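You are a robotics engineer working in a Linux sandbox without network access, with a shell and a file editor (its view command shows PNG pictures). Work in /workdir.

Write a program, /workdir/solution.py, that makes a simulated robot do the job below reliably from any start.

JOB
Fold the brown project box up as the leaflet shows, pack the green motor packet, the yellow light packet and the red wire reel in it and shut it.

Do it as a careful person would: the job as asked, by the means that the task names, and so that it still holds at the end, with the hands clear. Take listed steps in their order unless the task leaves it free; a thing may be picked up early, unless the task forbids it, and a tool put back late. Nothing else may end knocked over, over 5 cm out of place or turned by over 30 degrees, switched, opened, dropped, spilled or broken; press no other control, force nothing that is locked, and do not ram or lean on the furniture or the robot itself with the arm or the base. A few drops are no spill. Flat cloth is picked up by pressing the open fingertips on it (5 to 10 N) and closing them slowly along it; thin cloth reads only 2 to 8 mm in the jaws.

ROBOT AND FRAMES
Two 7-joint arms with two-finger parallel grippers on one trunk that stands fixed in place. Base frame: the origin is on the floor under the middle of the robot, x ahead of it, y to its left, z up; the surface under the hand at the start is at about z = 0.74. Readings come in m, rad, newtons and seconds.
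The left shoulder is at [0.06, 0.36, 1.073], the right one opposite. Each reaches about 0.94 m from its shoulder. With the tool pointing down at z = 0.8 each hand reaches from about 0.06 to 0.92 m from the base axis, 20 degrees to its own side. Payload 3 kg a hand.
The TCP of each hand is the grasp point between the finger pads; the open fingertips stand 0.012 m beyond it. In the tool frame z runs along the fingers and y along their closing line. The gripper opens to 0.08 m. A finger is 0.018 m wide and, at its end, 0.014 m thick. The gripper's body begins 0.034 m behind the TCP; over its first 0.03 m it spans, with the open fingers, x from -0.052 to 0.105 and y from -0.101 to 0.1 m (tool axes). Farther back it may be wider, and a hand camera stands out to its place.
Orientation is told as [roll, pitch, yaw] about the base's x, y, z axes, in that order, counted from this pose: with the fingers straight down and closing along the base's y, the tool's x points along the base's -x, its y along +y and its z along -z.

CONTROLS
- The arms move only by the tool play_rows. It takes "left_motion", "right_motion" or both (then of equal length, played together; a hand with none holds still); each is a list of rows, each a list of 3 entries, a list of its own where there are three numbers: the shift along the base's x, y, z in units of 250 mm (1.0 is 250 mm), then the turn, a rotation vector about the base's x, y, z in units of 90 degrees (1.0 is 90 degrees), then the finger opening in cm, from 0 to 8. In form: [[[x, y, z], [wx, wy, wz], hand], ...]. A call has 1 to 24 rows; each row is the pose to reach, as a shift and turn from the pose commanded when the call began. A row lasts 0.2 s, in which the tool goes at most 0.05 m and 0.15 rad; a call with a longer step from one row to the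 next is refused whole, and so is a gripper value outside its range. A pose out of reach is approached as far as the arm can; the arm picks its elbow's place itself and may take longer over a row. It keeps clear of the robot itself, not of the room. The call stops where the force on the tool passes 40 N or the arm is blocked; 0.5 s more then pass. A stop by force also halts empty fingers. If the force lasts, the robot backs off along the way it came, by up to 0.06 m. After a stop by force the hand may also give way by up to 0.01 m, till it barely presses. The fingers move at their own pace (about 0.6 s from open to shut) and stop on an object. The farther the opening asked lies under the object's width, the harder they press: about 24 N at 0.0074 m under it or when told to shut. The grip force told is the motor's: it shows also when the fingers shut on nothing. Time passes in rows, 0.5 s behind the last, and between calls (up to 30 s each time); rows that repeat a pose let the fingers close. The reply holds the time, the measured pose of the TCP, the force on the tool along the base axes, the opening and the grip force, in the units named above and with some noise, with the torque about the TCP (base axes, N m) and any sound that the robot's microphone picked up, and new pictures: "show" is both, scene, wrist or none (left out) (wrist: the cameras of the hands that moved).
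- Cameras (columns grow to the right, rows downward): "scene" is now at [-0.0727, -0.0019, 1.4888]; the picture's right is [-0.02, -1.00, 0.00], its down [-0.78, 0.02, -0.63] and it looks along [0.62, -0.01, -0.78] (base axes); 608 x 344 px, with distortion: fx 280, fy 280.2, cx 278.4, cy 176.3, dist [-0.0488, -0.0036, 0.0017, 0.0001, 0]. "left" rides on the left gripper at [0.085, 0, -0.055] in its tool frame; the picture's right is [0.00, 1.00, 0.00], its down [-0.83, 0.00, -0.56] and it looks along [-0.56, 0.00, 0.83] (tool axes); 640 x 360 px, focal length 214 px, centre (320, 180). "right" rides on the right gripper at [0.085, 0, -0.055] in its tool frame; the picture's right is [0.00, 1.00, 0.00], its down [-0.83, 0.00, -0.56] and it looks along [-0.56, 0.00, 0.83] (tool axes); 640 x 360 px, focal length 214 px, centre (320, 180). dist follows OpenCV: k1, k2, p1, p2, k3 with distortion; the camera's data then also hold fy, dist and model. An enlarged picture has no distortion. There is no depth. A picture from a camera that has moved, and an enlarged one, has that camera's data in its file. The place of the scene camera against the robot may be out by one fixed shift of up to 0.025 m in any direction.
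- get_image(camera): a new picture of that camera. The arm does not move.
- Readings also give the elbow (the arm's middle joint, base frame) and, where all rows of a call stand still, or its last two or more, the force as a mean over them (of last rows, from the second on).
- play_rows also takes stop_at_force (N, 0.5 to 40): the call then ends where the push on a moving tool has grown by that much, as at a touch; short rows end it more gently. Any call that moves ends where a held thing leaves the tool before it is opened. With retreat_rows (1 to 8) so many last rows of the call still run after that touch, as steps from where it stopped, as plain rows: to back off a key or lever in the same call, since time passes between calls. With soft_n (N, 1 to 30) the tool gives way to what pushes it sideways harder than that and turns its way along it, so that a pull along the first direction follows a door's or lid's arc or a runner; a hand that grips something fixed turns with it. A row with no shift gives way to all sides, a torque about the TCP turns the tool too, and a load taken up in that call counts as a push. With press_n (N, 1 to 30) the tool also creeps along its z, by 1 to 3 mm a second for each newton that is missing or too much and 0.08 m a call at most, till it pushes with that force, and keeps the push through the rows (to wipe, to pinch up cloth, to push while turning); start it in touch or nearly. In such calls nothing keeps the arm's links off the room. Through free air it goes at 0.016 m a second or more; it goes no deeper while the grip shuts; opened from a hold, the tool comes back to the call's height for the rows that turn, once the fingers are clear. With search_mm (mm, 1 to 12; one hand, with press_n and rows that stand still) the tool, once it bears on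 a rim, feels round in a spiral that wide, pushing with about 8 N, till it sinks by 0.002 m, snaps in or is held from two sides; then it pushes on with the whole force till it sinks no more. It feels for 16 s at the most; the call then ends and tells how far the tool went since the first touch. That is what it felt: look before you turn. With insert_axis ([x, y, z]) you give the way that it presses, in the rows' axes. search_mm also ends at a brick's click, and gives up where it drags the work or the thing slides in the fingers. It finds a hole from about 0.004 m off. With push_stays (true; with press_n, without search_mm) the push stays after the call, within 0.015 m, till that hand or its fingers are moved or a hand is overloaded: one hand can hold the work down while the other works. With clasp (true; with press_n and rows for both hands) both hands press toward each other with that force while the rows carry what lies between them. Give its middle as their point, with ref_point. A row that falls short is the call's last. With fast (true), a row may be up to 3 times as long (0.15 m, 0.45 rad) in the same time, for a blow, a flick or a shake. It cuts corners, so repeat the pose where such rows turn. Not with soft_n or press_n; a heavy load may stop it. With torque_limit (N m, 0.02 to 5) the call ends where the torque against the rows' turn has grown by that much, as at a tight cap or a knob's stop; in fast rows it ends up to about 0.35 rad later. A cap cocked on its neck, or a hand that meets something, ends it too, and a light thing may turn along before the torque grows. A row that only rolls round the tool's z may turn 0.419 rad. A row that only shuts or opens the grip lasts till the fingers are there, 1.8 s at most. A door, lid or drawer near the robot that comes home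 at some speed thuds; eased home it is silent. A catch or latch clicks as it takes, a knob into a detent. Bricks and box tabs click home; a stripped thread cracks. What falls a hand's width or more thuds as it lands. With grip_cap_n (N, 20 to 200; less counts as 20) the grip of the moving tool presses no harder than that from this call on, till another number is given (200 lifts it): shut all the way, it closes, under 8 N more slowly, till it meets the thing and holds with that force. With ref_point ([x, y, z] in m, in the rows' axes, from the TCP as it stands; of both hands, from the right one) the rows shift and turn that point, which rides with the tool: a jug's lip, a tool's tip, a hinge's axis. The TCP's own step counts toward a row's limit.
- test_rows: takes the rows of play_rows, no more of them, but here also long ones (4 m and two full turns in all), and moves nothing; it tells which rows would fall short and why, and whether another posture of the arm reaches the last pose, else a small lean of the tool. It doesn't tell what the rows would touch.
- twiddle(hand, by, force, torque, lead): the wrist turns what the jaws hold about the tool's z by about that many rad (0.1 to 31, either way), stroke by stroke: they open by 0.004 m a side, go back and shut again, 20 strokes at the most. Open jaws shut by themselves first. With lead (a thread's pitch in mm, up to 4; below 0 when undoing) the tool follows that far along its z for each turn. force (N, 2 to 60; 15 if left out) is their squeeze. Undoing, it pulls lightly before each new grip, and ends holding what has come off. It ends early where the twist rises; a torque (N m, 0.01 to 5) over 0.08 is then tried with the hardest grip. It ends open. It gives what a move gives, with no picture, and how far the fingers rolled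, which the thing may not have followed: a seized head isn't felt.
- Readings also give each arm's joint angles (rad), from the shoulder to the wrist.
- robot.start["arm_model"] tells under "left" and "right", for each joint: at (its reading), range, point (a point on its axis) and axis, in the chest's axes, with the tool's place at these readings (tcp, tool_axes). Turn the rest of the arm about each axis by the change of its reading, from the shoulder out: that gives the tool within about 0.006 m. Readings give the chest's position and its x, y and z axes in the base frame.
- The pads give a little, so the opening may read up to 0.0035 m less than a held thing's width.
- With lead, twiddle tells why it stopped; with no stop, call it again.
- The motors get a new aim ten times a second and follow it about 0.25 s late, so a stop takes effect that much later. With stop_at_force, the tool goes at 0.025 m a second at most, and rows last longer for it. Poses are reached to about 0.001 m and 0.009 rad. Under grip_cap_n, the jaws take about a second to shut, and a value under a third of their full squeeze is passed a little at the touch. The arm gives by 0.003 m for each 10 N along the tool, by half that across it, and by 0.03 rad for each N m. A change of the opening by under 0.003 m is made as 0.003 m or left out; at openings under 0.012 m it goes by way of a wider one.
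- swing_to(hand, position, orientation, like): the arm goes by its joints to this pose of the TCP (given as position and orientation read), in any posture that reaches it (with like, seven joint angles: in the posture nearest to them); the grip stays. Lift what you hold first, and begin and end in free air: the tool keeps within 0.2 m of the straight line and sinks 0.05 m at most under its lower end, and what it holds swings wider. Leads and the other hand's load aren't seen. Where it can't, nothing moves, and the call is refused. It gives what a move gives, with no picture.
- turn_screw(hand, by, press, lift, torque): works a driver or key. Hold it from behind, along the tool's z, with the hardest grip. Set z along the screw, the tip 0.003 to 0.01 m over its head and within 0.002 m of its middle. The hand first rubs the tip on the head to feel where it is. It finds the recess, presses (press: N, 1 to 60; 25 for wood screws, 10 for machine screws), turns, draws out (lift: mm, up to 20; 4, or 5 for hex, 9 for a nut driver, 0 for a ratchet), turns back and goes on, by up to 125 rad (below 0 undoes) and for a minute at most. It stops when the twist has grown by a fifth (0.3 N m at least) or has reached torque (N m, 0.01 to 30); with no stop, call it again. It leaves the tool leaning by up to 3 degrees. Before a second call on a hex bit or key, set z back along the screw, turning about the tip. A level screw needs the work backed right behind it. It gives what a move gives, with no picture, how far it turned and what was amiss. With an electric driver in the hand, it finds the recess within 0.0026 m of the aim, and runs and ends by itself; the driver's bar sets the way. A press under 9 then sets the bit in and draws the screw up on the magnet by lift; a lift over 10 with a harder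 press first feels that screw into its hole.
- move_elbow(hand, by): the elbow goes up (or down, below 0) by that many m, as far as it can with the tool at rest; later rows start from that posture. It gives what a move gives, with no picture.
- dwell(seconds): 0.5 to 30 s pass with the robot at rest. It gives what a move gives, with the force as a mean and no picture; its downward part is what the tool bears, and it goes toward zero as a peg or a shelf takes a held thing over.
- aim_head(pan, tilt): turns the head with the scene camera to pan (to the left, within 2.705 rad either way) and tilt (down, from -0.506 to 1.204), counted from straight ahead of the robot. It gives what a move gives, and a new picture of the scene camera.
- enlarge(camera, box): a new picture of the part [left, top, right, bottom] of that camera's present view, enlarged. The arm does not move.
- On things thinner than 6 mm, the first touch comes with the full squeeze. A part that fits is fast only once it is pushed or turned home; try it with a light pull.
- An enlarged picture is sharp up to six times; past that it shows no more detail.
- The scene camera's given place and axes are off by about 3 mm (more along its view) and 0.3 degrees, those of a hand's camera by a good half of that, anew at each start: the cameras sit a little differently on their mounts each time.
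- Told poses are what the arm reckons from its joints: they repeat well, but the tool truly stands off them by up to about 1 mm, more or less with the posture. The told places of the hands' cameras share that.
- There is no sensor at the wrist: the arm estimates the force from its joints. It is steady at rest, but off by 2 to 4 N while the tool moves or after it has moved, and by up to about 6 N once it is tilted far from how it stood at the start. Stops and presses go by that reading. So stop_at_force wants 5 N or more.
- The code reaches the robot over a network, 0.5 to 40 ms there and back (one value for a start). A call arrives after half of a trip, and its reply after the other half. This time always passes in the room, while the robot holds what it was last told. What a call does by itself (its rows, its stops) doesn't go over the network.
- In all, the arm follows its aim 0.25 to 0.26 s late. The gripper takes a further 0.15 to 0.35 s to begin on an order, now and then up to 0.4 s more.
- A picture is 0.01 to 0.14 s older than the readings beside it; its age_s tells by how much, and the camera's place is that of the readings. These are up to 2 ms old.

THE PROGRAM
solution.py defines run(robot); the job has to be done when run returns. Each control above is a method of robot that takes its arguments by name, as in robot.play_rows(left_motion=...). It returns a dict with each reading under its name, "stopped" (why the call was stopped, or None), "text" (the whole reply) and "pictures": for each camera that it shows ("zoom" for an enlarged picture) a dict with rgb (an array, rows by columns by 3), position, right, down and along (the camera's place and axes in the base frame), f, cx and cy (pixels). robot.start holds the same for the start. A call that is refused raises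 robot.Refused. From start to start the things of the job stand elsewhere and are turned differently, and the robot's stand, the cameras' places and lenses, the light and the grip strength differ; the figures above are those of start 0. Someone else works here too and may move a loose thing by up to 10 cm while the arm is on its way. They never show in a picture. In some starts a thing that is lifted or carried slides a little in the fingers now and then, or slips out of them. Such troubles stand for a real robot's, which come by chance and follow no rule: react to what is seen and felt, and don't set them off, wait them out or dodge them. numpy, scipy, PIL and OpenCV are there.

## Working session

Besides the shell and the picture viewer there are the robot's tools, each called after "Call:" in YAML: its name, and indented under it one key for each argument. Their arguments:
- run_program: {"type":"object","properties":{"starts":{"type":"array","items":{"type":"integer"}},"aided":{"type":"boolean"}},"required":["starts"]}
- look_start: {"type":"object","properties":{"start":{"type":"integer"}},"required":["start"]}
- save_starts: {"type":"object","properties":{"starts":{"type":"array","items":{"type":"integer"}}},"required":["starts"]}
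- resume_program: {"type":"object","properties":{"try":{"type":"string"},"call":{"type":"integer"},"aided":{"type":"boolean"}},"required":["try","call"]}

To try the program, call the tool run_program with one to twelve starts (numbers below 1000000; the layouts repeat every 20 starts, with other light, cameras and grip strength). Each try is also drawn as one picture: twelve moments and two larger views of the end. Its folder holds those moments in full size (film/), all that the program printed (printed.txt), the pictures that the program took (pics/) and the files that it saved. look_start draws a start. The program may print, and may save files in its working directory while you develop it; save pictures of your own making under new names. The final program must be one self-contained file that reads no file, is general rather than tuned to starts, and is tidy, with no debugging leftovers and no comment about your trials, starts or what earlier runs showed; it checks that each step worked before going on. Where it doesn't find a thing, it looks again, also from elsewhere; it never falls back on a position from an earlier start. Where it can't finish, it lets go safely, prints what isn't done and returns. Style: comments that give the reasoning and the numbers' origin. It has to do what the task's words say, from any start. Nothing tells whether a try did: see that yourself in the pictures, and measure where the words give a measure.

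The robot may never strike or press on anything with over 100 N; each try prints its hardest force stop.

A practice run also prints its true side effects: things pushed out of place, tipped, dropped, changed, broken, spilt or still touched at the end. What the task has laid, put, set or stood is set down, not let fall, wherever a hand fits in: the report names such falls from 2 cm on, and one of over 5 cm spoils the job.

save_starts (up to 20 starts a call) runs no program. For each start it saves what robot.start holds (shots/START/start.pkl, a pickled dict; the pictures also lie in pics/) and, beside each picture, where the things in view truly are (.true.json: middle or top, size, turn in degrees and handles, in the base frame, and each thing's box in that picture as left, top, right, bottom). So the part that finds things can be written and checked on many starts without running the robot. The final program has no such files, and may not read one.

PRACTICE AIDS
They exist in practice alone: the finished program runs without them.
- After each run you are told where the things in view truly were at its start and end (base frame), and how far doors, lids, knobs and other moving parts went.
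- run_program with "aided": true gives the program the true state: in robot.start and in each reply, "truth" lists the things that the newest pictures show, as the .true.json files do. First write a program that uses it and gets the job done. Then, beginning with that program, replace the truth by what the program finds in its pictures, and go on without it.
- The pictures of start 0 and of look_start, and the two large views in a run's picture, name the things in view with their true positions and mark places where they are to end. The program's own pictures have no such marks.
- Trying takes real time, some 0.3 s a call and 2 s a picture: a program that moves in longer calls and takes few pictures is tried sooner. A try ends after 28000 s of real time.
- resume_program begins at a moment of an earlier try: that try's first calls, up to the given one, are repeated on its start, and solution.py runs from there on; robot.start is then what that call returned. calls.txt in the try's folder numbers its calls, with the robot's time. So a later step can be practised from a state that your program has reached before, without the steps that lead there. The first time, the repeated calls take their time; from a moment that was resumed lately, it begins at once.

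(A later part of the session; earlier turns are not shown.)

```bash
cd /workdir && cat src/f_bench*
```

```text
# ---------------------------------------------------------------- keeping track

class Bench:
    """What is known of the box and the things, and the looks and holds that keep it true."""

    def __init__(self, robot):
        self.arms = Arms(robot)
        self.fix = {camera: np.zeros(6) for camera in ('scene', *SIDE)}
        self.white = {camera: np.zeros(2) for camera in self.fix}
        self.scene = None
        self.box = Frame(550, 0, 0)     # only says where to look first: in front of the robot
        self.angles, self.locked = {}, set()
        self.found = {}
        self.held = None                # (hand, spot on the box, the hand's pose, the box's frame)

    def picture(self, camera):
        picture = self.arms.call('get_image', camera=camera)['pictures'][camera]
        return View(picture, self.fix[camera], self.white[camera])

    def close_up(self, points, margin):
        """An enlarged scene picture that holds these points and `margin` mm around them."""
        uv, size = self.scene.project(points, self.fix['scene']), np.array(self.scene.light.shape[::-1])
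        half = size * min(0.5, ((np.ptp(uv, axis=0) / 2 + margin * self.scene.scale(points.mean(0))) / size).max())
        middle = np.clip((uv.min(0) + uv.max(0)) / 2, half, size - half)
        box = [int(v) for v in np.r_[middle - half, middle + half]]
        picture = self.arms.call('enlarge', camera='scene', box=box)['pictures']['zoom']
        return View(picture, self.fix['scene'], self.white['scene'])

    def park(self, places, high, elbow):
        """Takes these hands to their places, with the elbows at least that far out."""
        self.arms.travel(high, **places)
        for hand, place in places.items():
            if not elbow < self.arms.elbow_out(hand) < 260:
                self.arms.spread(hand)
                self.arms.travel(100, **{hand: place})

    def stand_back(self, *hands):
        """These hands, or both, go where they hide least of the table, higher than the open lid.
        An elbow that has strayed inward would hide it too."""
        self.park({hand: hovering(hand, 450, 400, 230) for hand in hands or SIDE}, 200, -60)

    def step_aside(self, *hands, high=70):
        """These hands go to their own sides of the box, out of the camera's and each other's way.
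        The elbows have to stay out, or the wrists would meet over the box."""
        x, y, _ = self.box.point(0, MIDDLE)
        self.park({hand: hovering(hand, max(x - 20, 430), 290 + y * SIDE[hand], 100) for hand in hands}, high, 90)

    def find_box(self, before=None):
        """Seeks the box all over the table. A fold that went amiss lies between its aim and `before`."""
        self.stand_back()
        for camera in self.white:
            self.white[camera] += table_look(self.picture(camera))[0]
        self.scene = self.picture('scene')
        top = TopView(self.scene)
        guesses = [self.angles]
        if before not in (None, self.angles):
            guesses += [{name: t * a + (1 - t) * before.get(name, 0) for name, a in self.angles.items()}
                        for t in (0.5, 0)]
        # Half folded, the box looks like other brown things: but it can't have been moved by much over 100 mm.
        fits = [(*top.box(guess, self.box.point(0, MIDDLE), 170 if guess else np.inf), guess) for guess in guesses]
        box, share, angles = max(fits, key=lambda fit: fit[1])
        if share < 0.55:
            raise Upset('the box is not to be seen')
        self.angles = angles
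        self.box = self.box_view(box, 70).place(box, self.angles, self.loose(), (25, 15, 8, 4))[0]

    def calibrate(self):
        """Fits the three cameras' mounts, and the flat blank's place, to five pictures of the blank.

        The scene camera may be out by 25 mm, the hands' by 2 mm; as each hand looks from two
        directions, its own error doesn't pass for a shift of the blank."""
        def scene_picture():
            return 'scene', self.close_up(np.vstack(box_solids(self.box, {})), 40)
        middle = Frame(*self.box.point(0, MIDDLE)[:2], 0)
        views = [scene_picture()]
        for x, y, turn in ((0, 110, 90), (-90, 130, 0)):
            self.arms.travel(220, **{hand: middle.pose(x, side * y, 220, -side * turn, 80)
                                     for hand, side in SIDE.items()})
            self.arms.wait(0.5)
            views += [(hand, self.picture(hand)) for hand in SIDE]
        # A second scene picture shows whether the blank lay still meanwhile.
        self.stand_back()
        views.append(scene_picture())
        first = {camera: 3 + 6 * k for k, camera in enumerate(self.fix)}
        spread = [30, 30, 5] + [14] * 3 + [0.004] * 3 + ([1.5] * 3 + [0.002] * 3) * 2
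        x, shares = align([(view, view.brown, lambda x, k=first[camera]: x[k:k + 6]) for camera, view in views],
                          lambda x: box_solids(Frame(*x[:3]), {}), [*self.box.c[:2], self.box.yaw] + [0] * 18,
                          spread, (35, 25, 15, 8, 4, 3, 3))
        if shares.min() < 0.45:
            raise Upset('the pictures of the blank disagree')
        self.box = Frame(*x[:3])
        self.fix = {camera: x[k:k + 6] for camera, k in first.items()}

    def loose(self):
        return [name for name in self.angles if name not in self.locked]

    def box_view(self, frame, margin=25):
        return BoxView(self.close_up(np.vstack(box_solids(frame, self.angles)), margin))

    def look(self, *creases):
        """Takes the box's place, and the angles of these creases, from a close-up."""
        self.follow()
        seen, box, angles = self.box_view(self.box, 45 if creases else 25), self.box, dict(self.angles)
        for reaches in ((10, 6) if self.held else (20, 10, 6), (4, 3)):
            for name in creases:
                angles = seen.crease(box, angles, name)
            box, share = seen.place(box, angles, self.loose(), reaches)
        # The hands hide much of a box that is being taken hold of. Else it is lost if 20 cm2 are amiss.
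        if (creases or not self.held) and (share < 0.35 or seen.misfit(box, angles, slack=4) > 2000):
            raise Upset('the box is not where it was')
        self.angles = angles
        if share >= 0.35:
            self.box = box
            if self.held:
                self.held = (*self.held[:2], self.arms.pose(self.held[0]), box)

    def follow(self):
        """The hand that holds the box gives way by some mm to the other's push, and the box with it."""
        if self.held:
            hand, _, then, box = self.held
            now = self.arms.pose(hand)
            turn = np.degrees(rotvec(now.R @ then.R.T)[2])
            self.box = Frame(*(now.p + about('z', turn) @ (box.c - then.p))[:2], box.yaw + turn)

    def hold(self, hand, x, y, lean, o=80, top=3):
        """Pins the box with both fingertips on a level face at height `top`.

        The wrist leans away from the other hand's work. An aim 8.5 mm too deep presses with some 24 N."""
        def pose(z):
            return self.box.pose(x, y, top + z, ACROSS[hand], o, ly=lean, ref=(0, HALF * np.sign(lean)))
        spot = (x, y, lean)
        if (self.held and self.held[:2] == (hand, spot) and self.arms.lag(hand)[2] > 4
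                and np.linalg.norm(self.arms.pose(hand).p - pose(0).p) < 3):
            return
        self.release()
        self.arms.travel(62, **{hand: pose(14)})
        self.look()
        self.arms.move(hand, [pose(z) for z in (10, 4, 2, 0, -2, -4, -6, -7.5, -8.5, -8.5)])
        if self.arms.lag(hand)[2] < 4:
            raise Upset('the fingers found nothing to hold down')
        self.held = (hand, spot, self.arms.pose(hand), self.box)
        self.look()

    def hold_front(self, y=-54.3, lean=-33):
        """The right hand pins the box by the top of the finished front wall. Some 3 mm farther in it
        would slip off; as much farther out it would tip the box."""
        self.hold('right', 0, y, lean, top=46)

    def release(self, back=0):
        """The holding hand eases off, rises and goes `back` to its own side."""
        if self.held:
            self.follow()
            hand, self.held = self.held[0], None
            q = self.arms.aim[hand]
            self.arms.move(hand, [moved(q, z=z) for z in (2, 5, 8, 12)]
                           + [moved(q, y=SIDE[hand] * back, z=20 + back / 8)])

    def let_go(self):
        """Frees both hands after an upset, the holding one last. Pinched card springs after the fingers
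        and would rise with them, unless they open wide."""
        holder, self.held, wider = self.held and self.held[0], None, 60 if self.arms.pinching else 12
        for hand in sorted(SIDE, key=lambda hand: hand == holder):
            for _ in range(3):
                q = self.arms.pose(hand)
                q = q._replace(o=min(80, q.o + wider))
                try:
                    self.arms.move(hand, [q] * 5 + [moved(q, z=z) for z in (3, 10, max(10, TABLE + 110 - q.p[2]))])
                    break
                except Upset:
                    continue
        for hand in sorted(self.arms.cramped):
            with suppress(Upset):
                self.arms.untangle(hand)

    def attempt(self, what, step, *creases, tries=5):
        """Repeats step(number of the try) till it reports that it has worked."""
        upset, before = False, None
        for number in range(tries):
            try:
                if upset:
                    self.let_go()
                    self.find_box(before)
                    self.look(*creases)
                upset, before = False, dict(self.angles)
                if step(number):
                    return
                print(f'Not yet able to {what}.')
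            except Upset as trouble:
                print(f'While trying to {what}: {trouble}.')
                upset = True
        raise GiveUp(what)
```

```bash
cd /workdir && cat src/g_fold*
```

```text
# ---------------------------------------------------------------- folding

END = {-1: 'near ', 1: 'far '}
CREEP = 11          # s; a crease that is kept bent goes on setting, with a time constant of 4 s


def outer_face(angle, radius):
    """(distance beyond the crease, height) of a point on the outside of a panel at this angle."""
    return radius * unit(angle) + 1.5 * unit(angle - 90) + [0, 1.5]


class Folder(Bench):
    """The leaflet's steps. Each looks at what it has done and tells whether that will do; where
    a crease only falls a little short, each further try is content with a little less."""

    def __init__(self, robot):
        super().__init__(robot)
        self.clear, self.scraped = None, False
        self.jammed = self.limp = False

    def skim(self, ways, number):
        """Takes the hands along ways(height), just over the table.

        A finger has to pass over that and still meet the card's 3 mm edge, and its height is only known
        to 1 mm: so a further try goes higher if the last one was stopped, and else lower."""
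        self.clear = np.clip(self.clear + (0.5 if self.scraped else -0.4), 0.1, 1.8) if number and self.clear else 0.9
        self.scraped = True
        self.arms.play(ways(self.clear))
        self.scraped = False

    def press_edge(self, hand, pose, length, number):
        """Slides the finger along the table onto a panel's edge till it lags by 4.4 mm: with these
        10 N the edge rises with it by friction. Returns how much farther out the edge was felt.

        pose(u, z) puts the lower edge of the finger's back u beyond the crease and z over the table."""
        outward, felt = pose(1, 0).p - pose(0, 0).p, 0.0
        self.skim(lambda low: {hand: [pose(length + u, low + z) for u, z in (
            (8, 6), (8, 3), (8, 1.5), (7, 0.7), (5, 0.3), (2, 0), (0, 0), (-2, 0), (-4, 0), (-6, 0))]}, number)
        for _ in range(3):
            excess = self.arms.lag(hand) @ outward - 4.4
            if abs(excess) < 0.9:
                break
            # A quarter of any push goes into the hand that holds the box.
            before, felt = felt, max(-5, felt + np.clip(excess / 0.75, -5, 5))
            self.arms.move(hand, [pose(length - 6 + u, self.clear) for u in ((before + felt) / 2, felt)])
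        return felt

    def fold_side(self, end, number):
        name = END[end] + 'side'
        self.hold('left', 0, 112, 22)

        def pose(u, z):
            return self.box.pose(end * (89 + u), 28, z, 90, ly=-15, ref=(-end * BACK, -HALF))
        self.arms.travel(62, right=pose(50, 14))
        if self.angles.get(name, 0) < 12:
            # A first lift by the edge leaves a gap under it. The finger keeps its pressure as the arm
            # is stiffer upward than sideways: it cuts the arc by up to 9.5 mm.
            felt = self.press_edge('right', pose, 42, number)
            self.arms.move('right', [pose(42 * cosd(a) - cut + felt, 0.4 + 40 * sind(a)) for a, cut in (
                (3, 6), (7, 6.5), (12, 7.5), (18, 8.5), (25, 9.5), (32, 9.5), (40, 8.5), (46, 7.5))]
                + [pose(44 + felt, 25), pose(48 + max(felt, 0), 12)])
            self.follow()
        # The finger goes into that gap and pushes the side over by its face, 10 mm below the edge.
        # The ears' roots meet the floor at 145 degrees. An aim of 164 presses on with 15 N, which
        # gains the 148 that leave the side upright, and bends the ears back a little. Drawn in for
        # the near side, the arm stands 2 mm lower, which is worth 4 degrees.
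        self.arms.move('right', [pose(*row) for row in ((47, 4.5), (44, 2.5), (39, 2.5), (36, 3.5))]
                       + [pose(42 * cosd(a) - 4, 42 * sind(a) - 8.6) for a in (25, 37, 50, 62)] + [pose(7, 31.4)]
                       + [pose(*outer_face(a, 32)) for a in (95, 110, 125, 138, 148, 154, 160, 162 + 2 * end)])
        self.arms.wait(CREEP)
        self.arms.move('right', [pose(*outer_face(a, 32)) for a in (120, 95)] + [pose(25, 34), pose(35, 60)])
        self.step_aside('right')
        self.angles.update({END[end] + 'front ear': -12, END[end] + 'back ear': -12})
        self.look(name)
        return self.angles[name] > 84 - 2 * number

    def fold_ear(self, end, wall, number):
        """wall: -1 for the front, 1 for the back."""
        name, hand = END[end] + ('front ear' if wall < 0 else 'back ear'), 'right' if wall < 0 else 'left'
        if wall < 0:
            self.hold('left', 0, 112, 22)
        else:
            self.hold_front()

        def push(a, radius, o=20, off=0):
            """The outer finger on the outside of the ear, `radius` from its crease. Pushed low, the
            ear doesn't take its side along."""
            clear = 1.5 + off + BACK / 2 * abs(cosd(a)) + HALF * abs(sind(a))
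            x, y = [91, 53] + radius * unit(a + 90) + clear * unit(a)
            return self.box.pose(end * (x - BACK / 2 - o / 2), wall * y, 7, ACROSS[hand], o)

        def inner(x, y, z, o):
            """The inner finger's pad at x."""
            return self.box.pose(end * (x + o / 2), wall * y, z, ACROSS[hand], o)
        if wall < 0 and self.angles[END[end] + 'side'] > 90:
            # A side that leans inward would run the ear's tip into a slot of the floor: it is eased back.
            self.arms.travel(62, **{hand: inner(74, 20, 30, 50)})
            self.arms.move(hand, [inner(x, 20, 30, 50) for x in (80, 84, 87, 90, 90, 90, 80, 74)])
            self.angles[END[end] + 'side'] = 88
        # While the tip crosses that slot, the finger slides toward the crease, so that its friction draws the side out.
        self.arms.travel(62, **{hand: push(0, 42, 50, 30)})
        self.arms.move(hand, [push(*row) for row in (
            (0, 42, 50, 12), (0, 42, 50), (15, 45, 44), (30, 46, 36), (45, 44.5, 28), (60, 41), (78, 36.5), (90, 33.5),
            (102, 30.5), (114, 33), (128, 38), (100, 38))])
        # Then the fingers slide on astride the side and pinch the ear toward it, to 155 degrees.
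        self.arms.move(hand, [inner(*row) for row in (
            (30, 75, 12, 20), (35, 102, 20, 40), (58, 104, 24, 56), (58, 85, 24, 56), (58, 65, 24, 56),
            (56, 45, 24, 56), (60, 26, 24, 50), (66, 25, 24, 36), (70, 25, 24, 20), (70, 25, 24, 20))])
        self.arms.wait(6)
        # They leave along the ear's own arc, so as not to drag the side out of true.
        self.arms.move(hand, [inner(*row) for row in (
            (60, 28, 24, 30), (50, 45, 24, 41), (48, 70, 24, 46), (48, 70, 60, 46))])
        self.step_aside(hand)
        self.angles[name] = 90
        self.look(name)
        return self.angles[name] > 78 - 4 * number

    def raise_front_wall(self, number):
        """The front wall, its top and the inner wall rise as one flap, 88 mm long."""
        self.hold('left', 0, 30, 17)

        def pose(u, z, roll=0):
            return self.box.pose(0, -56.6 - u, z, 0, ly=-roll, ref=(0, BACK))
        if self.angles.get('front wall', 0) < 7:
            self.arms.travel(62, right=pose(96.4, 14))
            felt = self.press_edge('right', pose, 88.4, number)
            # The hand rolls back as fast as the things on the table allow, so that the edge lies on the finger's back.
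            self.arms.move('right', [
                pose((83 + felt + a / 16) * cosd(a), 0.4 + 84.4 * sind(a), min(1.8 * a, 11 + a / 2.5))
                for a in (2, 4, 7, 11, 15, 20, 26, 32, 38, 43)])
            self.arms.wait(4)
            self.arms.move('right', [pose(84, 48, 20), pose(100, 45, 12)])
            self.step_aside('right')
            self.angles['front wall'] = 10
            self.look('front wall')
            # The second push takes the edge 10 mm up the finger's back. It would crumple a flap that lies lower.
            if self.angles['front wall'] < 7:
                return False
        self.arms.travel(62, right=pose(96.4, 14))
        # The ears don't stop this wall, and past upright it would wedge the sides apart.
        self.arms.move('right', [pose(94, 4), pose(92.5, 2.4), pose(85.5, 1.9), pose(82.5, 2.4)] + [
            pose(*radius * unit(a), min(a / 1.5, 12 + a / 4)) for a, radius in (
                (5, 81), (12, 80), (20, 79), (30, 77), (42, 74), (54, 71), (66, 68), (78, 66), (90, 64))])
        self.arms.wait(6)
        self.arms.move('right', [pose(45, 60, 28), pose(80, 55, 20)])
        self.step_aside('right')
        self.angles.update({'wall top': 10, 'inner wall': 0})
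        self.look('front wall')
        return self.angles['front wall'] > 35

    def roll_front_wall(self, number):
        """Rolls the inner wall over the ears and presses its two tabs into the floor's slots."""
        self.hold('left', 0, 82, 28)

        def leading(y, z, back=BACK):
            return self.box.pose(0, y, z, 0, 40, ly=-22, ref=(0, 20 + back))

        def curled(wall, curl):
            """On the inner wall, 29 mm out, where the wall top takes 0.56 of the curl."""
            u, z = 43 * unit(wall) + 6.9 * unit(wall + 0.56 * curl) + outer_face(wall + curl, 29)
            return leading(-56.6 - u, z)

        def astride(o, z, roll=0, out=0):
            """The outer pad on the upright front wall, which is 9 thick, or so far `out` from there."""
            return self.box.pose(0, -58.6 - out, z - o * sind(roll), 0, o, ly=-roll, ref=(0, -max(o, 9) / 2))

        def bearing(o, z):
            """As astride, but leaning along the wall, so that the gripper's body is 37 mm over the fingertips."""
            return self.box.pose(4, -58.6, z, 0, o, lx=22, ref=(HALF, -max(o, 9) / 2))
        if self.angles['wall top'] + self.angles['inner wall'] < 60:
            # The leading finger's tip takes the inner wall down into the box.
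            wide = 40
            self.arms.travel(70, right=moved(curled(30, 10), y=-15))
            self.arms.move('right', [curled(*row) for row in (
                (30, 10), (45, 12), (60, 14), (72, 16), (82, 20), (88, 30), (90, 45), (90, 58))]
                + [leading(y, z, 0) for y, z in ((-27, 59), (-24, 54), (-23, 49), (-23, 44), (-24, 39), (-26, 34))])
        else:
            # A wall that has been rolled before reaches less far, and the trailing finger has to set it upright.
            wide = 28
            self.arms.travel(75, right=astride(40, 57, 35, 45))
            self.arms.move('right', [astride(40, 57, 35, out) for out in (35, 25, 17, 10, 5, 2)]
                           + [astride(wide, 54, 35)] * 4
                           + [astride(wide, *row) for row in ((49, 32), (44, 29), (39, 26), (34, 22))])
        self.angles.update({'front wall': 90, 'wall top': 70, 'inner wall': 90})
        # The other hand has to make room for this one to come upright.
        self.release(back=100)
        # The tabs are longer than the wall is high: the fingers drag the inner wall up as they close.
        self.arms.move('right', [astride(min(o, wide), *row) for o, *row in (
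            (40, 29, 16), (40, 23, 9), (37, 17, 3), (36, 10), (32, 7), (26, 7), (26, 7), (21, 9), (21, 9), (17, 11),
            (17, 11), (14, 13), (14, 13), (14, 14), (14, 14))], pinching=True)
        # The tabs now stand on the floor, short of their slots, and let go they would spring past them. So the body
        # bears on the wall top with some 12 N while a pinch draws them over the slots, and then presses them home.
        for _ in range(3):
            self.arms.move('right', [bearing(14, z) for z in (15, 13, 11.5, 10, 8.5, 7, 7)], pinching=True)
            self.arms.move('right', [bearing(0, 7)] * 6, pinching=True)
            self.arms.move('right', [bearing(14, 7)] * 6, pinching=True)
            self.arms.move('right', [bearing(14, z) for z in (6, 4.5, 3, 1.5, 0, 0, 0)], pinching=True)
            self.arms.move('right', [bearing(14, z) for z in (5, 10, 15)], pinching=True)
            if self.arms.clicks >= 2:
                break
        opened = bearing(14, 15)._replace(o=70)
        self.arms.move('right', [opened] * 4 + [moved(opened, z=50)], pinching=True)
        if self.arms.clicks < 2:
            raise Upset('the tabs have not clicked home')
        self.angles.update({'front wall': 90, 'wall top': 88, 'inner wall': 91})
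        self.angles.update({end + name: 90 for end in END.values() for name in ('side', 'front ear')})
        self.locked = {name for name in self.angles if 'back' not in name}
        return True

    def raise_back_wall(self, number):
        """The back wall, the lid and its flap rise as one, 180 mm long."""
        self.hold_front()

        def pose(u, z, roll=0):
            return self.box.pose(0, 56.6 + u, z, 0, ly=roll, ref=(0, -BACK))

        def under(wall, lid, press=0):
            """The flap's edge lies 12 mm up the finger's back, which is pressed into it by `press`."""
            slope = wall + lid
            roll = np.clip(0.6 * (slope - 6), 0, 33)
            edge = 43 * unit(wall) + outer_face(slope, 137.7 + felt - press)
            return pose(*edge - 12 * unit(max(slope, 90 - roll)), roll)
        wall, lid, felt = self.angles.get('back wall', 0), self.angles.get('lid', 0), 0
        if wall + lid < 6:
            self.arms.travel(62, left=pose(188.7, 14))
            felt = self.press_edge('left', pose, 180.7, number)
            self.arms.move('left', [pose((175.2 + felt) * cosd(a), 0.4 + 176 * sind(a), max(0, a - 12) / 2)
                                    for a in (1, 2, 4, 7, 11, 15, 20, 26, 32)])
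            self.arms.wait(4)
            self.arms.move('left', [pose(165, 80, 10), pose(182, 60, 6), pose(192, 30), pose(192, 10)])
            self.follow()
            wall, lid = 0, 6
        else:
            self.arms.travel(190, left=under(wall, lid, -25))
        # The card doesn't slide on the finger, so the finger's path decides which crease bends. Left
        # to itself, the lid's crease would take half as much as the wall's.
        self.arms.move('left', [under(wall, lid, press) for press in (-8, -2, 1, 3)]
                       + [under(wall + t * (85 - wall), lid + 6 + 30 * t, 3 - 3 * t) for t in np.linspace(0, 1, 14)])
        self.arms.wait(6)
        self.arms.move('left', [under(85 - 45 * t, lid + 36 - 30 * t) for t in (0.25, 0.5, 0.75, 1, 1.2)])
        self.step_aside('left')
        self.angles.update({'back wall': 47, 'lid': 20})
        self.look('lid', 'back wall')
        return self.angles['back wall'] > 36 - 2 * number

    def riding(self, name, angles, point, turn, o, tilt=0):
        """The pose of a hand that lies along the flat lid with its fingertips' middle at `point`, closes
        across it and points at its crease, and is then folded up with that panel."""
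        R, t = folded({**self.angles, **angles})[name]
        return Pose(self.box.place(R @ point + t),
                    self.box.R @ R @ about('x', -90) @ about('y', tilt) @ about('z', turn) @ DOWN, o)

    def fold_wing(self, end, number):
        """The wings don't guide themselves into the box, so they have to stay past upright."""
        name = END[end] + 'wing'
        self.hold_front()
        wall, lid, wing = (self.angles.get(crease, 0) for crease in ('back wall', 'lid', name))
        upright = np.clip((90 - wall - lid) / 25, 0.2, 1)

        def gripping(a, o, back=0):
            point = [end * (106 + back * sind(22)), 162 + back * cosd(22), 1.5]
            return self.riding(name, {name: a}, point, 90 * end - 90, o, 22 * end)

        def pinch(u, z, drawn=1, back=0):
            """The front pad's corner u beyond the crease and z over the lid's back, the rear pad's behind
            the lid, which is `drawn` upright. The hand leans out by 33 degrees, so that it clears the flap."""
            across = np.clip(min(u + 28, 2 * u + 42), 0, 42)
            roll, o = np.degrees(np.arctan2(across / cosd(33), z)), np.hypot(across / cosd(33), z)
            x, y = [84.7 + u - across / 2, 179] + HALF * cosd(roll) * unit(-33) + back * unit(57)
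            q, full = (self.riding('lid', {'back wall': wall + 16 * share, 'lid': lid + 9 * share},
                                   [end * x, y, z / 2 - HALF * sind(roll)], end * roll - 180, o, 33 * end)
                       for share in (min(drawn, upright), upright))
            return q._replace(R=full.R)
        if end < 0:
            # Here the hand points along the forearm, where the wrist may flip, unless the elbow is low.
            self.step_aside('left')
            self.arms.call('move_elbow', hand='left', by=1.22 - self.arms.readings['left_elbow'][2])
        beside = self.box.pose(end * 140, 200, 125, -90, 50)
        self.arms.travel(70, left=beside)
        if wing < 40:
            # The lid gives way to a push, but not to a twist.
            self.arms.move('left', [gripping(wing, 50, back) for back in (45, 20, 0)] + [gripping(wing, 0)])
            self.arms.move('left', [gripping(a, 0) for a in np.linspace(wing, 102, 15)], pinching=True)
            self.arms.wait(4)
            self.arms.move('left', [gripping(a, 0) for a in (88, 74, 60)], pinching=True)
            self.arms.move('left', [gripping(60, 26, back) for back in (0, 0, 0, 15, 45)], pinching=True)
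        # The flap is in the way of more, so a pinch has to do the rest. A push on the wing's face would draw the
        # lid off the rear finger: till past upright the pad pushes the wing's edge, 36 mm out. As that doesn't
        # slide on it, the pad follows its arc; else it would drag the box along.
        self.arms.move('left', [pinch(30, 35, -0.5, back) for back in (45, 20, 0)]
                       + [pinch(30, 35, drawn) for drawn in (0, 0.5, 1)])
        path = [(18, 35.3), (10.5, 38.7), (4, 40.2), (-3, 40.3), (-9, 38.8), (-13.5, 35.7), (-16.5, 31), (-18, 25),
                (-19.5, 18), (-21, 9.5 - number / 2)]
        self.arms.move('left', [pinch(*row) for row in finer(path, 2) + path[-1:] * 3], pinching=True)
        self.arms.wait(CREEP)
        # The pad leaves well outside that arc: a crease keeps up to 10 degrees that it is dragged back by.
        self.arms.move('left', [pinch(*row) for row in (
            (-19.5, 18), (-18, 28), (-15, 38), (-8, 44), (8, 46), (20, 44), (20, 44, 0), (20, 44, -0.5),
            (20, 44, -0.5, 45))] + [beside], pinching=True)
        self.step_aside('left')
        self.angles[name] = 96
        self.look('lid', 'back wall', name)
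        # Seen from the robot, the far wing seems to stand some 3 degrees farther in than it does.
        return self.angles[name] > 91.5 + 1.5 * end - 1.5 * number

    def fold_flap(self, number):
        """The flap springs halfway back: against the front wall, that spring will keep the lid shut."""
        self.hold_front()
        wall, flap = self.angles['back wall'], self.angles.get('flap', 0)
        # The lid is drawn back to 40 degrees meanwhile, so that the hand needn't lean so far.
        back = max(wall + self.angles['lid'] - 40, 0)

        def gripping(share, o, rest, out=0):
            """The flap is bent by that share of the way from its angle at `rest` to 94 degrees."""
            return self.riding('flap', {'back wall': wall - share * back, 'flap': rest + share * (94 - rest)},
                               [0, 213 + out, 1.5], 0, o)
        self.arms.travel(190, left=gripping(0, 50, flap, 45))
        self.arms.move('left', [gripping(0, 50, flap, 20), gripping(0, 50, flap), gripping(0, 0, flap)])
        self.arms.move('left', [gripping(share, 0, flap) for share in np.linspace(0, 1, 15)], pinching=True)
        self.arms.wait(CREEP)
        self.arms.move('left', [gripping(share, 0, 55) for share in np.linspace(1, 0, 7)], pinching=True)
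        self.arms.move('left', [gripping(0, 30, 55, out) for out in (0, 0, 0, 15, 45)], pinching=True)
        self.step_aside('left', high=190)
        self.angles['flap'] = 55
        self.look('lid', 'back wall', 'flap')
        return self.angles['flap'] > 40

    def tuck_in(self):
        """The left hand brings the lid down while the right one tucks the flap in."""
        def span(a, radius, wall=91, roll=37):
            """The leading finger's pad so far up the lid, which is shut at a = 180. On a steep lid its back touches."""
            back = BACK * (a + roll < 180)
            y, z = [56.7, 0] + 43 * unit(wall) + outer_face(a, radius + back)
            return self.box.pose(-22, y, z, 0, 62, ly=roll, ref=(0, -31 - back))

        def clamp(a, roll=37, gap=0):
            """As span, with the trailing finger on the back wall, which the lid's spring would push out."""
            return span(a, (0.5 + gap - 62 * cosd(roll) - 1.5 * sind(a)) / cosd(a), roll=roll)

        def coming(y, z):
            return self.box.pose(-22, y, z, 0, 62, ly=35, ref=(0, -31 - BACK))

        def tuck(y, z):
            return self.box.pose(36, y, z, 90, 80, ly=-25, ref=(0, HALF))
        self.release()
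        self.step_aside(*SIDE)
        self.hold_front(-55.5, -45)
        self.arms.travel(100, left=coming(215, 100))
        self.jammed = True
        if self.limp:
            # A lid that has been down before would give way with the back wall still leaning out, and the wings
            # would come down on the ears. So it is first pushed close to its crease.
            self.arms.move('left', [moved(span(95, 20, 45), y=15)] + [span(*row) for row in finer([
                (95, 20, 45), (118, 20, 65), (140, 22, 83), (147, 26, 91), (147, 42, 91), (147, 56.3, 91)], 3)])
        else:
            # The finger only slides down the lid: upward, its friction would tip the box from under the right hand.
            self.arms.move('left', [coming(*row) for row in finer([(170, 100), (130, 108), (100, 122), (75, 128)], 3)]
                           + [span(*row) for row in ((100, 70), (110, 65), (118, 61), (124, 59), (130, 58), (135, 57),
                                                     (139, 56.5), (143, 56.3), (147, 56.3))])
        if np.linalg.norm(self.arms.lag('left')) > 6:
            raise Upset('something holds the lid up')
        self.jammed, self.limp = False, True
        self.arms.wait(5)
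        # So steep a lid would slide away under the finger, and the box with it. Flatter, its flap would meet the
        # right hand. So it goes on down just as that leaves.
        self.follow()
        self.held, q = None, self.arms.aim['right']
        self.arms.play({'left': [span(a, 56.3) for a in (147, 148, 150)] + [clamp(153), clamp(155)],
                        'right': [moved(q, y=y, z=z) for y, z in ((0, 2), (0, 5), (-2, 9), (-14, 13), (-45, 25))]})
        self.angles.update({'back wall': 91, 'lid': 62})
        self.arms.move('right', [tuck(-100, 90)])
        self.look()
        # Whatever the box has slid by, the finger stays where it is on the lid: it would only drag that along.
        gap = np.clip((self.arms.aim['left'].p - clamp(155).p) @ self.box.R[:, 1], 0, 16)
        # The fingertips bend the flap in till its edge is past the front wall, and go down with it. Their push closes
        # some 0.6 of the gap again.
        self.arms.play({'left': [clamp(155, gap=gap)], 'right': [tuck(-70, 92), tuck(-58, 90)]})
        path = finer([(155, -58, 84, 0), (155, -56, 77, 0), (155, -50, 72, 0.2), (156, -44, 68, 0.4),
                      (157, -40.5, 65, 0.6), (160, -39.5, 60, 0.6), (163, -39.5, 56, 0.6), (167, -41, 55, 0.6),
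                      (170, -44, 55, 0.6)], 3)
        self.arms.play({'left': [clamp(row[0], gap=gap) for row in path],
                        'right': [tuck(y + share * gap, z) for _, y, z, share in path]})
        self.arms.move('right', [tuck(-52, 56), tuck(-64, 58), tuck(-144, 75)])
        self.arms.move('left', [clamp(*row, gap) for row in ((172, 35), (174, 32), (175, 30))])
        self.arms.wait(6)
        q = self.arms.aim['left']
        # The hand leaves backward, so that a lid that springs open doesn't push the box off it.
        self.arms.move('left', [moved(q, y=y, z=z) for y, z in ((2, 1), (6, 4), (20, 9), (36, 20), (45, 50))])
        self.step_aside(*SIDE)
        try:
            self.angles.update({'back wall': 87, 'lid': 87, 'flap': 90})
            self.look('lid')
        except Upset:
            # If the flap has missed its place, both creases spring back to 0.6 of a right angle.
            self.angles.update({'back wall': 52, 'lid': 50, 'flap': 50})
            self.look('lid', 'back wall', 'flap')

    def shut(self, number):
        if self.jammed:
            # What stops the lid so early is a wing that has come down on a side.
            for end in END:
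                self.fold_wing(end, number)
        if self.angles['lid'] < 76:
            self.tuck_in()
        if self.angles['lid'] < 76:
            raise Upset('the lid has sprung open')
        # Nothing stops the lid at the rim, so the fingers press on its edge and the wall top at once.
        q = self.box.pose(0, -47, 0, 90, 80)
        self.arms.travel(75, right=moved(q, z=70))
        self.arms.move('right', [moved(q, z=z) for z in (62, 56, 52, 49, 47, 45, 43, 42)])
        self.arms.wait(CREEP)
        self.arms.move('right', [moved(q, z=z) for z in (44, 47, 52, 70)])
        self.step_aside('right')
        self.look('lid')
        return self.angles['lid'] > 86 - number
```

```bash
cd /workdir && cat src/h_job*
```

```text
# ---------------------------------------------------------------- the job

SWEEP = 262         # the turning blank reaches 207 from its middle, a packet 35 from its own; 20 to spare
# The fingertips' heights. A thing may slip out, and must then fall by less than 50 mm.
GRIP = 4            # over the underside of a thing that they hold
LOW = 46            # for carrying over the other things, which are 20 high, however far it slides
OVER_WALL = 53      # for carrying over the walls, which are 45.5 high
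# From the arm model: the wrists' places in the box frame for the three folds that ask most of the arms.
NEAR_WING, FAR_WING, NEAR_SIDE = (-210, 235), (225, 190), (-155, -32)


class Job(Folder):
    def __init__(self, robot):
        super().__init__(robot)
        self.top = self.edge = self.room = self.work = None
        self.load = None                # (hand, the thing that it holds, its pose where it took it)
        self.sag = 0.0                  # how far that has slid down in the fingers

    def inside(self, point):
        return np.all(abs(self.box.local(point)[:2]) < [89, 56])

    def floor(self, point):
        """The height of what a thing lies on there: the box's floor, its flat front flap or the table."""
        x, y, _ = self.box.local(point)
        return 3.0 * (abs(x) < 89 and (-56 if self.locked else -145) < y < 56)

    def sightings(self, item):
        """(picture, where to seek in it, how far): where the thing last was, then all over the table,
        and at last through the hands' cameras, which see round what may hide it."""
        if item in self.found:
            near = self.found[item].frame.c
            yield self.close_up(near[None], 140), near, 220
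        self.stand_back()
        middle = self.box.point(0, MIDDLE)
        for near in (middle + [x, y, 0] for x in (0, 250, -200) for y in (0, 300, -300)):
            yield self.close_up(near[None], 190), near, 300
        for x, y in ((450, 400), (520, 300), (520, 170)):
            self.arms.travel(230, **{hand: hovering(hand, x, y, 230) for hand in SIDE})
            views = [self.picture(hand) for hand in SIDE]
            self.stand_back()
            yield from ((view, middle, 450) for view in views)

    def spot(self, item):
        for view, near, within in self.sightings(item):
            found = find_item(view, item, near, within, self.floor(near))
            if found:
                self.found[item] = found
                return found
        raise Upset(f'the {item.name} is not to be seen')

    def survey(self, number):
        self.find_box()
        self.calibrate()
        self.top = TopView(self.picture('scene'))
        self.edge, self.room = self.top.room(self.box, [self.spot(item).frame.c for item in ITEMS])
        # The hands reach out to these lines round the blank, whose floor has to lie well on the table.
        lines = np.vstack([[0, MIDDLE] + 245 * unit(np.linspace(-40, 50, 12)).T]
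                          + [np.linspace((-60, y), (110, y), 12) for y in (-270, 330)])
        places = self.top.xy[(self.top.xy[..., 0] > self.edge + 120) & (abs(self.top.xy[..., 1] + 50) < 100)]
        room = self.room[tuple(np.moveaxis(self.top.cell(places[:, None] + lines), -1, 0))].min(1)
        # A wrist has to be so far from its shoulder that the arm neither meets itself nor is stretched.
        near_wing, far_wing, near_side = (np.linalg.norm(places + wrist - SHOULDER * [1, side], axis=1)
                                          for wrist, side in ((NEAR_WING, 1), (FAR_WING, 1), (NEAR_SIDE, -1)))
        wanting = np.maximum([300 - near_wing, far_wing - 735, 320 - near_side, 8 - room, 25 - room], 0)
        # All else being equal, both arms work most at ease round x = 525 and y = -50.
        cost = [3, 3, 2, 6, 1] @ wanting + np.linalg.norm((places - [525, -50]) * [0.2, 0.1], axis=1)
        self.work = Frame(*places[cost.argmin()], 0)
        return True

    def out_of_the_way(self, xy, spare=0):
        """Whether these places are clear of the blank as it slides to its work place and turns."""
        return np.all([np.linalg.norm(xy - frame.point(0, MIDDLE)[:2], axis=-1) > SWEEP + spare
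                       for frame in (self.box, self.work)], 0)

    def at_hand(self, xy, spare=0):
        """Whether these places are out of the way and on the right hand's side of the front wall."""
        return self.out_of_the_way(xy, spare) & (xy[..., 1] < self.work.c[1] - 80 - spare)

    def free_place(self, item, hand, allowed):
        """The allowed place on the table nearest to the thing where that hand can set it down."""
        xy = self.top.xy
        cost = np.linalg.norm(xy - self.found[item].frame.c[:2], axis=2) + 1000 * ~allowed
        # The hand needs more room behind a thing than beside it: the leaflet stands high.
        cost += 20 * np.maximum(50 - np.minimum(self.room, np.roll(self.room, -20, 0)), 0)
        cost += 20 * np.maximum(self.edge + 45 - xy[..., 0], 0)
        # Pointing down, a hand reaches from 370 to 750 mm from its shoulder with ease, and best in between.
        off = abs(np.linalg.norm(xy - SHOULDER * [1, SIDE[hand]], axis=2) - 560)
        cost += 20 * np.maximum(off - 190, 0) + 3 * np.maximum(off - 140, 0)
        for other in set(ITEMS) - {item}:
            cost += 20 * np.maximum(90 - np.linalg.norm(xy - self.found[other].frame.c[:2], axis=2), 0)
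        return xy[np.unravel_index(cost.argmin(), cost.shape)]

    def lower(self, hand, q):
        """Goes straight down onto q, feeling its way. Returns by how much it was stopped short."""
        height = self.arms.aim[hand].p[2] - q.p[2]
        way = [moved(q, z=z) for z in np.linspace(height, 0, 2 + int(height / 5))[1:]]
        touched = self.arms.move(hand, way, stop_at_force=8)
        return self.arms.pose(hand).p[2] - q.p[2] if touched else 0

    def grip(self, item, hand, number):
        """Takes the thing across its width, low down: it may slide by 10 mm and still be held."""
        self.stand_back(OTHER[hand])
        found = self.spot(item)

        def over(z):
            # Of the two ways round, the one is taken that has the camera away from the other hand.
            turn = wrap(2 * found.frame.yaw, ACROSS[hand]) / 2 if found.size[0] > found.size[1] else ACROSS[hand]
            opening = found.size[1] + (9 if self.inside(found.frame.c) else 22 - 3 * number)
            return Frame(*found.frame.c[:2], turn).pose(0, 0, self.floor(found.frame.c) + z, 0, opening)
        # Someone may move the thing while the hand is on its way, so it looks till nothing has changed.
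        for _ in range(4):
            if np.linalg.norm(found.frame.c[:2] - SHOULDER * [1, SIDE[hand]]) > 820:
                raise Upset(f'the {item.name} is out of reach')
            self.arms.travel(70, **{hand: over(62)})
            seen, before = find_item(self.picture(hand), item, found.frame.c, 150, self.floor(found.frame.c)), found
            if not seen:
                self.stand_back(hand)
            found = self.found[item] = seen or self.spot(item)
            if np.linalg.norm(found.frame.c - before.frame.c) < 12:
                break
        else:
            raise Upset(f'the {item.name} does not lie still')
        self.arms.travel(55, **{hand: over(55 if self.inside(found.frame.c) else found.size[2] + 8)})
        if self.lower(hand, over(GRIP)) > 4:
            raise Upset(f'the fingers came down on the {item.name}')
        for _ in range(2):
            self.arms.move(hand, [self.arms.aim[hand]._replace(o=0)])
        if not -6 < self.arms.pose(hand).o - found.size[1] < 4:
            raise Upset(f'the fingers missed the {item.name}')
        self.load, self.sag = (hand, item, self.arms.aim[hand]), 0.0

    def lift_over_wall(self, x):
        """Takes the load over the front wall at that X, in stages: up to it, just onto it, and astride it.

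        A thing that has slid would catch on the wall and drag the box along, so it is carried higher by as
        much. The camera looks down on it aslant, and sees its lettering move by 3/4 of that."""
        hand, item, q = self.load
        before, solid, high = self.picture(hand), item_solid(*self.found[item], self.floor(q.p)), LOW
        for y in (-8, 12, 32):
            self.arms.travel(high, **{hand: self.box.pose(x, y - 58.6 - item.size[0] / 2, OVER_WALL + self.sag,
                                                          ACROSS[hand])})
            self.sag = min(drift(before, self.picture(hand), solid) * 4 / 3, 14)
            high = OVER_WALL + self.sag
            if self.sag > 10:
                raise Upset(f'the {item.name} is slipping out of the fingers')

    def set_down(self, q, high):
        """Takes the load to q, with the fingertips `high` over the table, lets go of it there and rises."""
        hand, high = self.load[0], high + self.sag
        self.arms.travel(high, **{hand: moved(q, z=TABLE + high - q.p[2])})
        # A thing that has slid touches early, but by less than the fingers' hold on it.
        if self.lower(hand, moved(q, z=-0.5)) > 16:
            raise Upset('something is in the way')
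        self.unload()
        q = self.arms.aim[hand]._replace(o=self.arms.pose(hand).o + 7)
        self.arms.move(hand, [q])
        self.arms.move(hand, [q] + [moved(q, z=z) for z in (5, 20, 55)])

    def unload(self):
        """The thing is to be sought under the hand from now on."""
        (hand, item, _), self.load = self.load, None
        self.found[item] = self.found[item]._replace(frame=Frame(*self.arms.pose(hand).p[:2], 0))

    def let_go(self):
        """What a hand still holds is first put back where it was taken; it may well hang lower by now."""
        if self.load and self.arms.pose(self.load[0]).o > 10:
            with suppress(Upset):
                self.set_down(self.load[2], OVER_WALL + 2)
        if self.load:
            self.unload()
        super().let_go()

    def put_aside(self, item, hand, allowed, number):
        self.grip(item, hand, number)
        place = self.free_place(item, hand, allowed)
        self.set_down(Frame(*place, 0).pose(0, 0, GRIP, ACROSS[hand] / 2), LOW)

    def nearer_hand(self, item):
        return 'left' if self.found[item].frame.c[1] > self.box.point(0, MIDDLE)[1] else 'right'

    def make_room(self, number):
        for item in ITEMS:
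            if not self.out_of_the_way(self.spot(item).frame.c[:2]):
                self.put_aside(item, self.nearer_hand(item), self.out_of_the_way(self.top.xy, 10), number)
        self.stand_back()
        return all(self.out_of_the_way(self.spot(item).frame.c[:2]) for item in ITEMS)

    def turn_blank(self, number):
        """Turns and slides the blank to its work place, squeezed between the backs of two fingers."""
        def hands(slid, turned, x, z):
            yaw = (1 - turned) * self.box.yaw
            middle = slid * self.work.point(0, MIDDLE) + (1 - slid) * self.box.point(0, MIDDLE)
            frame = Frame(*(middle - MIDDLE * about('z', yaw)[:, 1])[:2], yaw)
            return {hand: frame.pose(side * way * (x + BACK), 25 + 10 * side, z, ACROSS[hand],
                                     ly=12 * side, ref=(0, HALF * side)) for hand, side in SIDE.items()}

        def eased(steps):
            """Shares from 0 to 1 that set off and end gently, so that the arms keep in step."""
            return (1 - cosd(np.linspace(0, 180, 3 + int(steps))[1:])) / 2

        def ways(rows):
            return {hand: [hands(*row)[hand] for row in rows] for hand in SIDE}
        self.look()
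        way = 1 if self.box.yaw > 0 else -1
        self.arms.travel(90, **hands(0, 0, 143, 20))
        self.look()
        # The sides' edges lie at 131.5. Pressed in by 3.5 mm each and raised a little, they don't slip.
        self.skim(lambda low: ways([(0, 0, 143, 8), (0, 0, 143, 3), (0, 0, 139, low + 1)]
                                   + [(0, 0, x, low) for x in (135, 132, 130, 128)]), number)
        # It slides first, so that the corners sweep where there is room.
        distance = np.linalg.norm(self.box.point(0, MIDDLE) - self.work.point(0, MIDDLE))
        self.arms.play(ways([(0, 0, 128, 2), (0, 0, 128, 4)] + [(share, 0, 128, 4) for share in eased(distance / 10)]))
        self.arms.play(ways([(1, share, 128, 4) for share in eased(abs(self.box.yaw) / 5)]))
        self.arms.play(ways([(1, 1, x, z) for x, z in ((128, 2.5), (128, 1.5), (132, 1.5), (138, 2.5), (138, 70))]))
        self.box = self.work
        self.step_aside(*SIDE)
        self.look()
        return abs(self.box.yaw) < 7 and np.linalg.norm(self.box.c - self.work.c) < 12 + 4 * number

    def bring_round(self, number):
        """Once the lid is up it bars the left hand's way, so all things go to the right one's side while the
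        blank is flat. Only near the blank do both hands reach: they pass a thing on by way of its front flap."""
        self.release()
        self.stand_back()
        for item in ITEMS:
            if not self.at_hand(self.spot(item).frame.c[:2]):
                if self.nearer_hand(item) == 'left':
                    self.grip(item, 'left', number)
                    self.set_down(self.box.pose(0, -105, 3 + GRIP, ACROSS['left']), LOW)
                self.put_aside(item, 'right', self.at_hand(self.top.xy, 10), number)
                self.stand_back('right')
        done = all(self.at_hand(self.spot(item).frame.c[:2]) for item in ITEMS)
        self.step_aside(*SIDE)
        self.look()
        return done

    def with_room(self, step, number):
        """Someone may have put a thing in the right hand's way, so that is seen to before any further try."""
        return (number == 0 or self.bring_round(0)) and step(number)

    def draw_right(self, number):
        """Close to the robot no one place suits both arms: 275 mm from its shoulder, the left wrist meets that. So
        once the right hand's folds are done, it draws the box its way by the front wall's inside, at Y = -48.5."""
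        def wrist():
            return self.box.point(*NEAR_WING)[:2] - SHOULDER

        def hook(y, z):
            return self.box.pose(0, y, z, 90, 80, ref=(0, -HALF))
        x, y = wrist()
        if np.hypot(x, y) < 290:
            by = y + np.sqrt(305 ** 2 - x ** 2)
            self.release()
            self.step_aside(*SIDE)
            self.look()
            self.arms.travel(62, right=hook(-38, 12))
            self.arms.move('right', [hook(-48.5 - y, 12) for y in np.linspace(-4, by, 3 + int(by / 4))]
                           + [hook(-42 - by, z) for z in (12, 62)])
            self.box = Frame(*self.box.point(0, -by)[:2], self.box.yaw)
            self.step_aside('right')
            self.look()
        return np.linalg.norm(wrist()) >= 290

    def packed(self, item, slack):
        """Whether the thing lies flat in its slot."""
        self.step_aside('right')
        self.look()
        frame, size = self.spot(item)
        return size == item.size and np.linalg.norm(frame.c - self.box.point(*item.slot)) < slack

    def pack(self, item, number):
        self.release()
        if not self.packed(item, 7 + 3 * number):
            self.grip(item, 'right', number)
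            if not self.inside(self.load[2].p):
                self.lift_over_wall(item.slot[0])
            self.arms.travel(OVER_WALL + self.sag, right=self.box.pose(*item.slot, OVER_WALL + self.sag, 90))
            self.look()
            self.set_down(self.box.pose(*item.slot, 3 + GRIP, 90), OVER_WALL)
            return self.packed(item, 7 + 3 * number)
        return True

    def check_packing(self, number):
        return all(self.inside(self.spot(item).frame.c) or self.pack(item, number) for item in ITEMS)

    def steps(self):
        """(what, step, the creases that it moves), in the leaflet's order."""
        yield 'find the blank and the things', self.survey
        yield 'clear the table round the blank', self.make_room
        yield 'turn the blank', self.turn_blank
        yield 'bring the things round to the right', self.bring_round
        for end in (1, -1):
            side = END[end] + 'side'
            yield f'fold the {side}', partial(self.with_room, partial(self.fold_side, end)), side
        for end in END:
            side, ear = END[end] + 'side', END[end] + 'front ear'
            yield f'fold the {ear}', partial(self.with_room, partial(self.fold_ear, end, -1)), side, ear
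        yield 'raise the front wall', partial(self.with_room, self.raise_front_wall), 'front wall', 'wall top'
        yield 'lock the front wall', self.roll_front_wall, 'front wall', 'wall top', 'inner wall'
        yield "bring the box within the left arm's reach", self.draw_right
        for end in END:
            ear = END[end] + 'back ear'
            yield f'fold the {ear}', partial(self.fold_ear, end, 1), ear
        yield 'raise the back wall', self.raise_back_wall, 'lid', 'back wall'
        for end in END:
            yield f'fold the {END[end]}wing', partial(self.fold_wing, end), 'lid', 'back wall', END[end] + 'wing'
        yield 'fold the flap', self.fold_flap, 'lid', 'back wall', 'flap'
        for item in ITEMS:
            yield f'pack the {item.name}', partial(self.pack, item)
        yield 'see that all is packed', self.check_packing
        yield 'shut the box', self.shut, 'lid', 'back wall'


def run(robot):
    job = Job(robot)
    steps = list(job.steps())
    try:
        while steps:
            job.attempt(*steps[0])
            steps.pop(0)
    except GiveUp:
        print('Not done: ' + '; '.join(step[0] for step in steps) + '.')
        job.let_go()
    try:
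        job.stand_back()
    except Upset as trouble:
        print(f'The hands could not stand back: {trouble}.')
```

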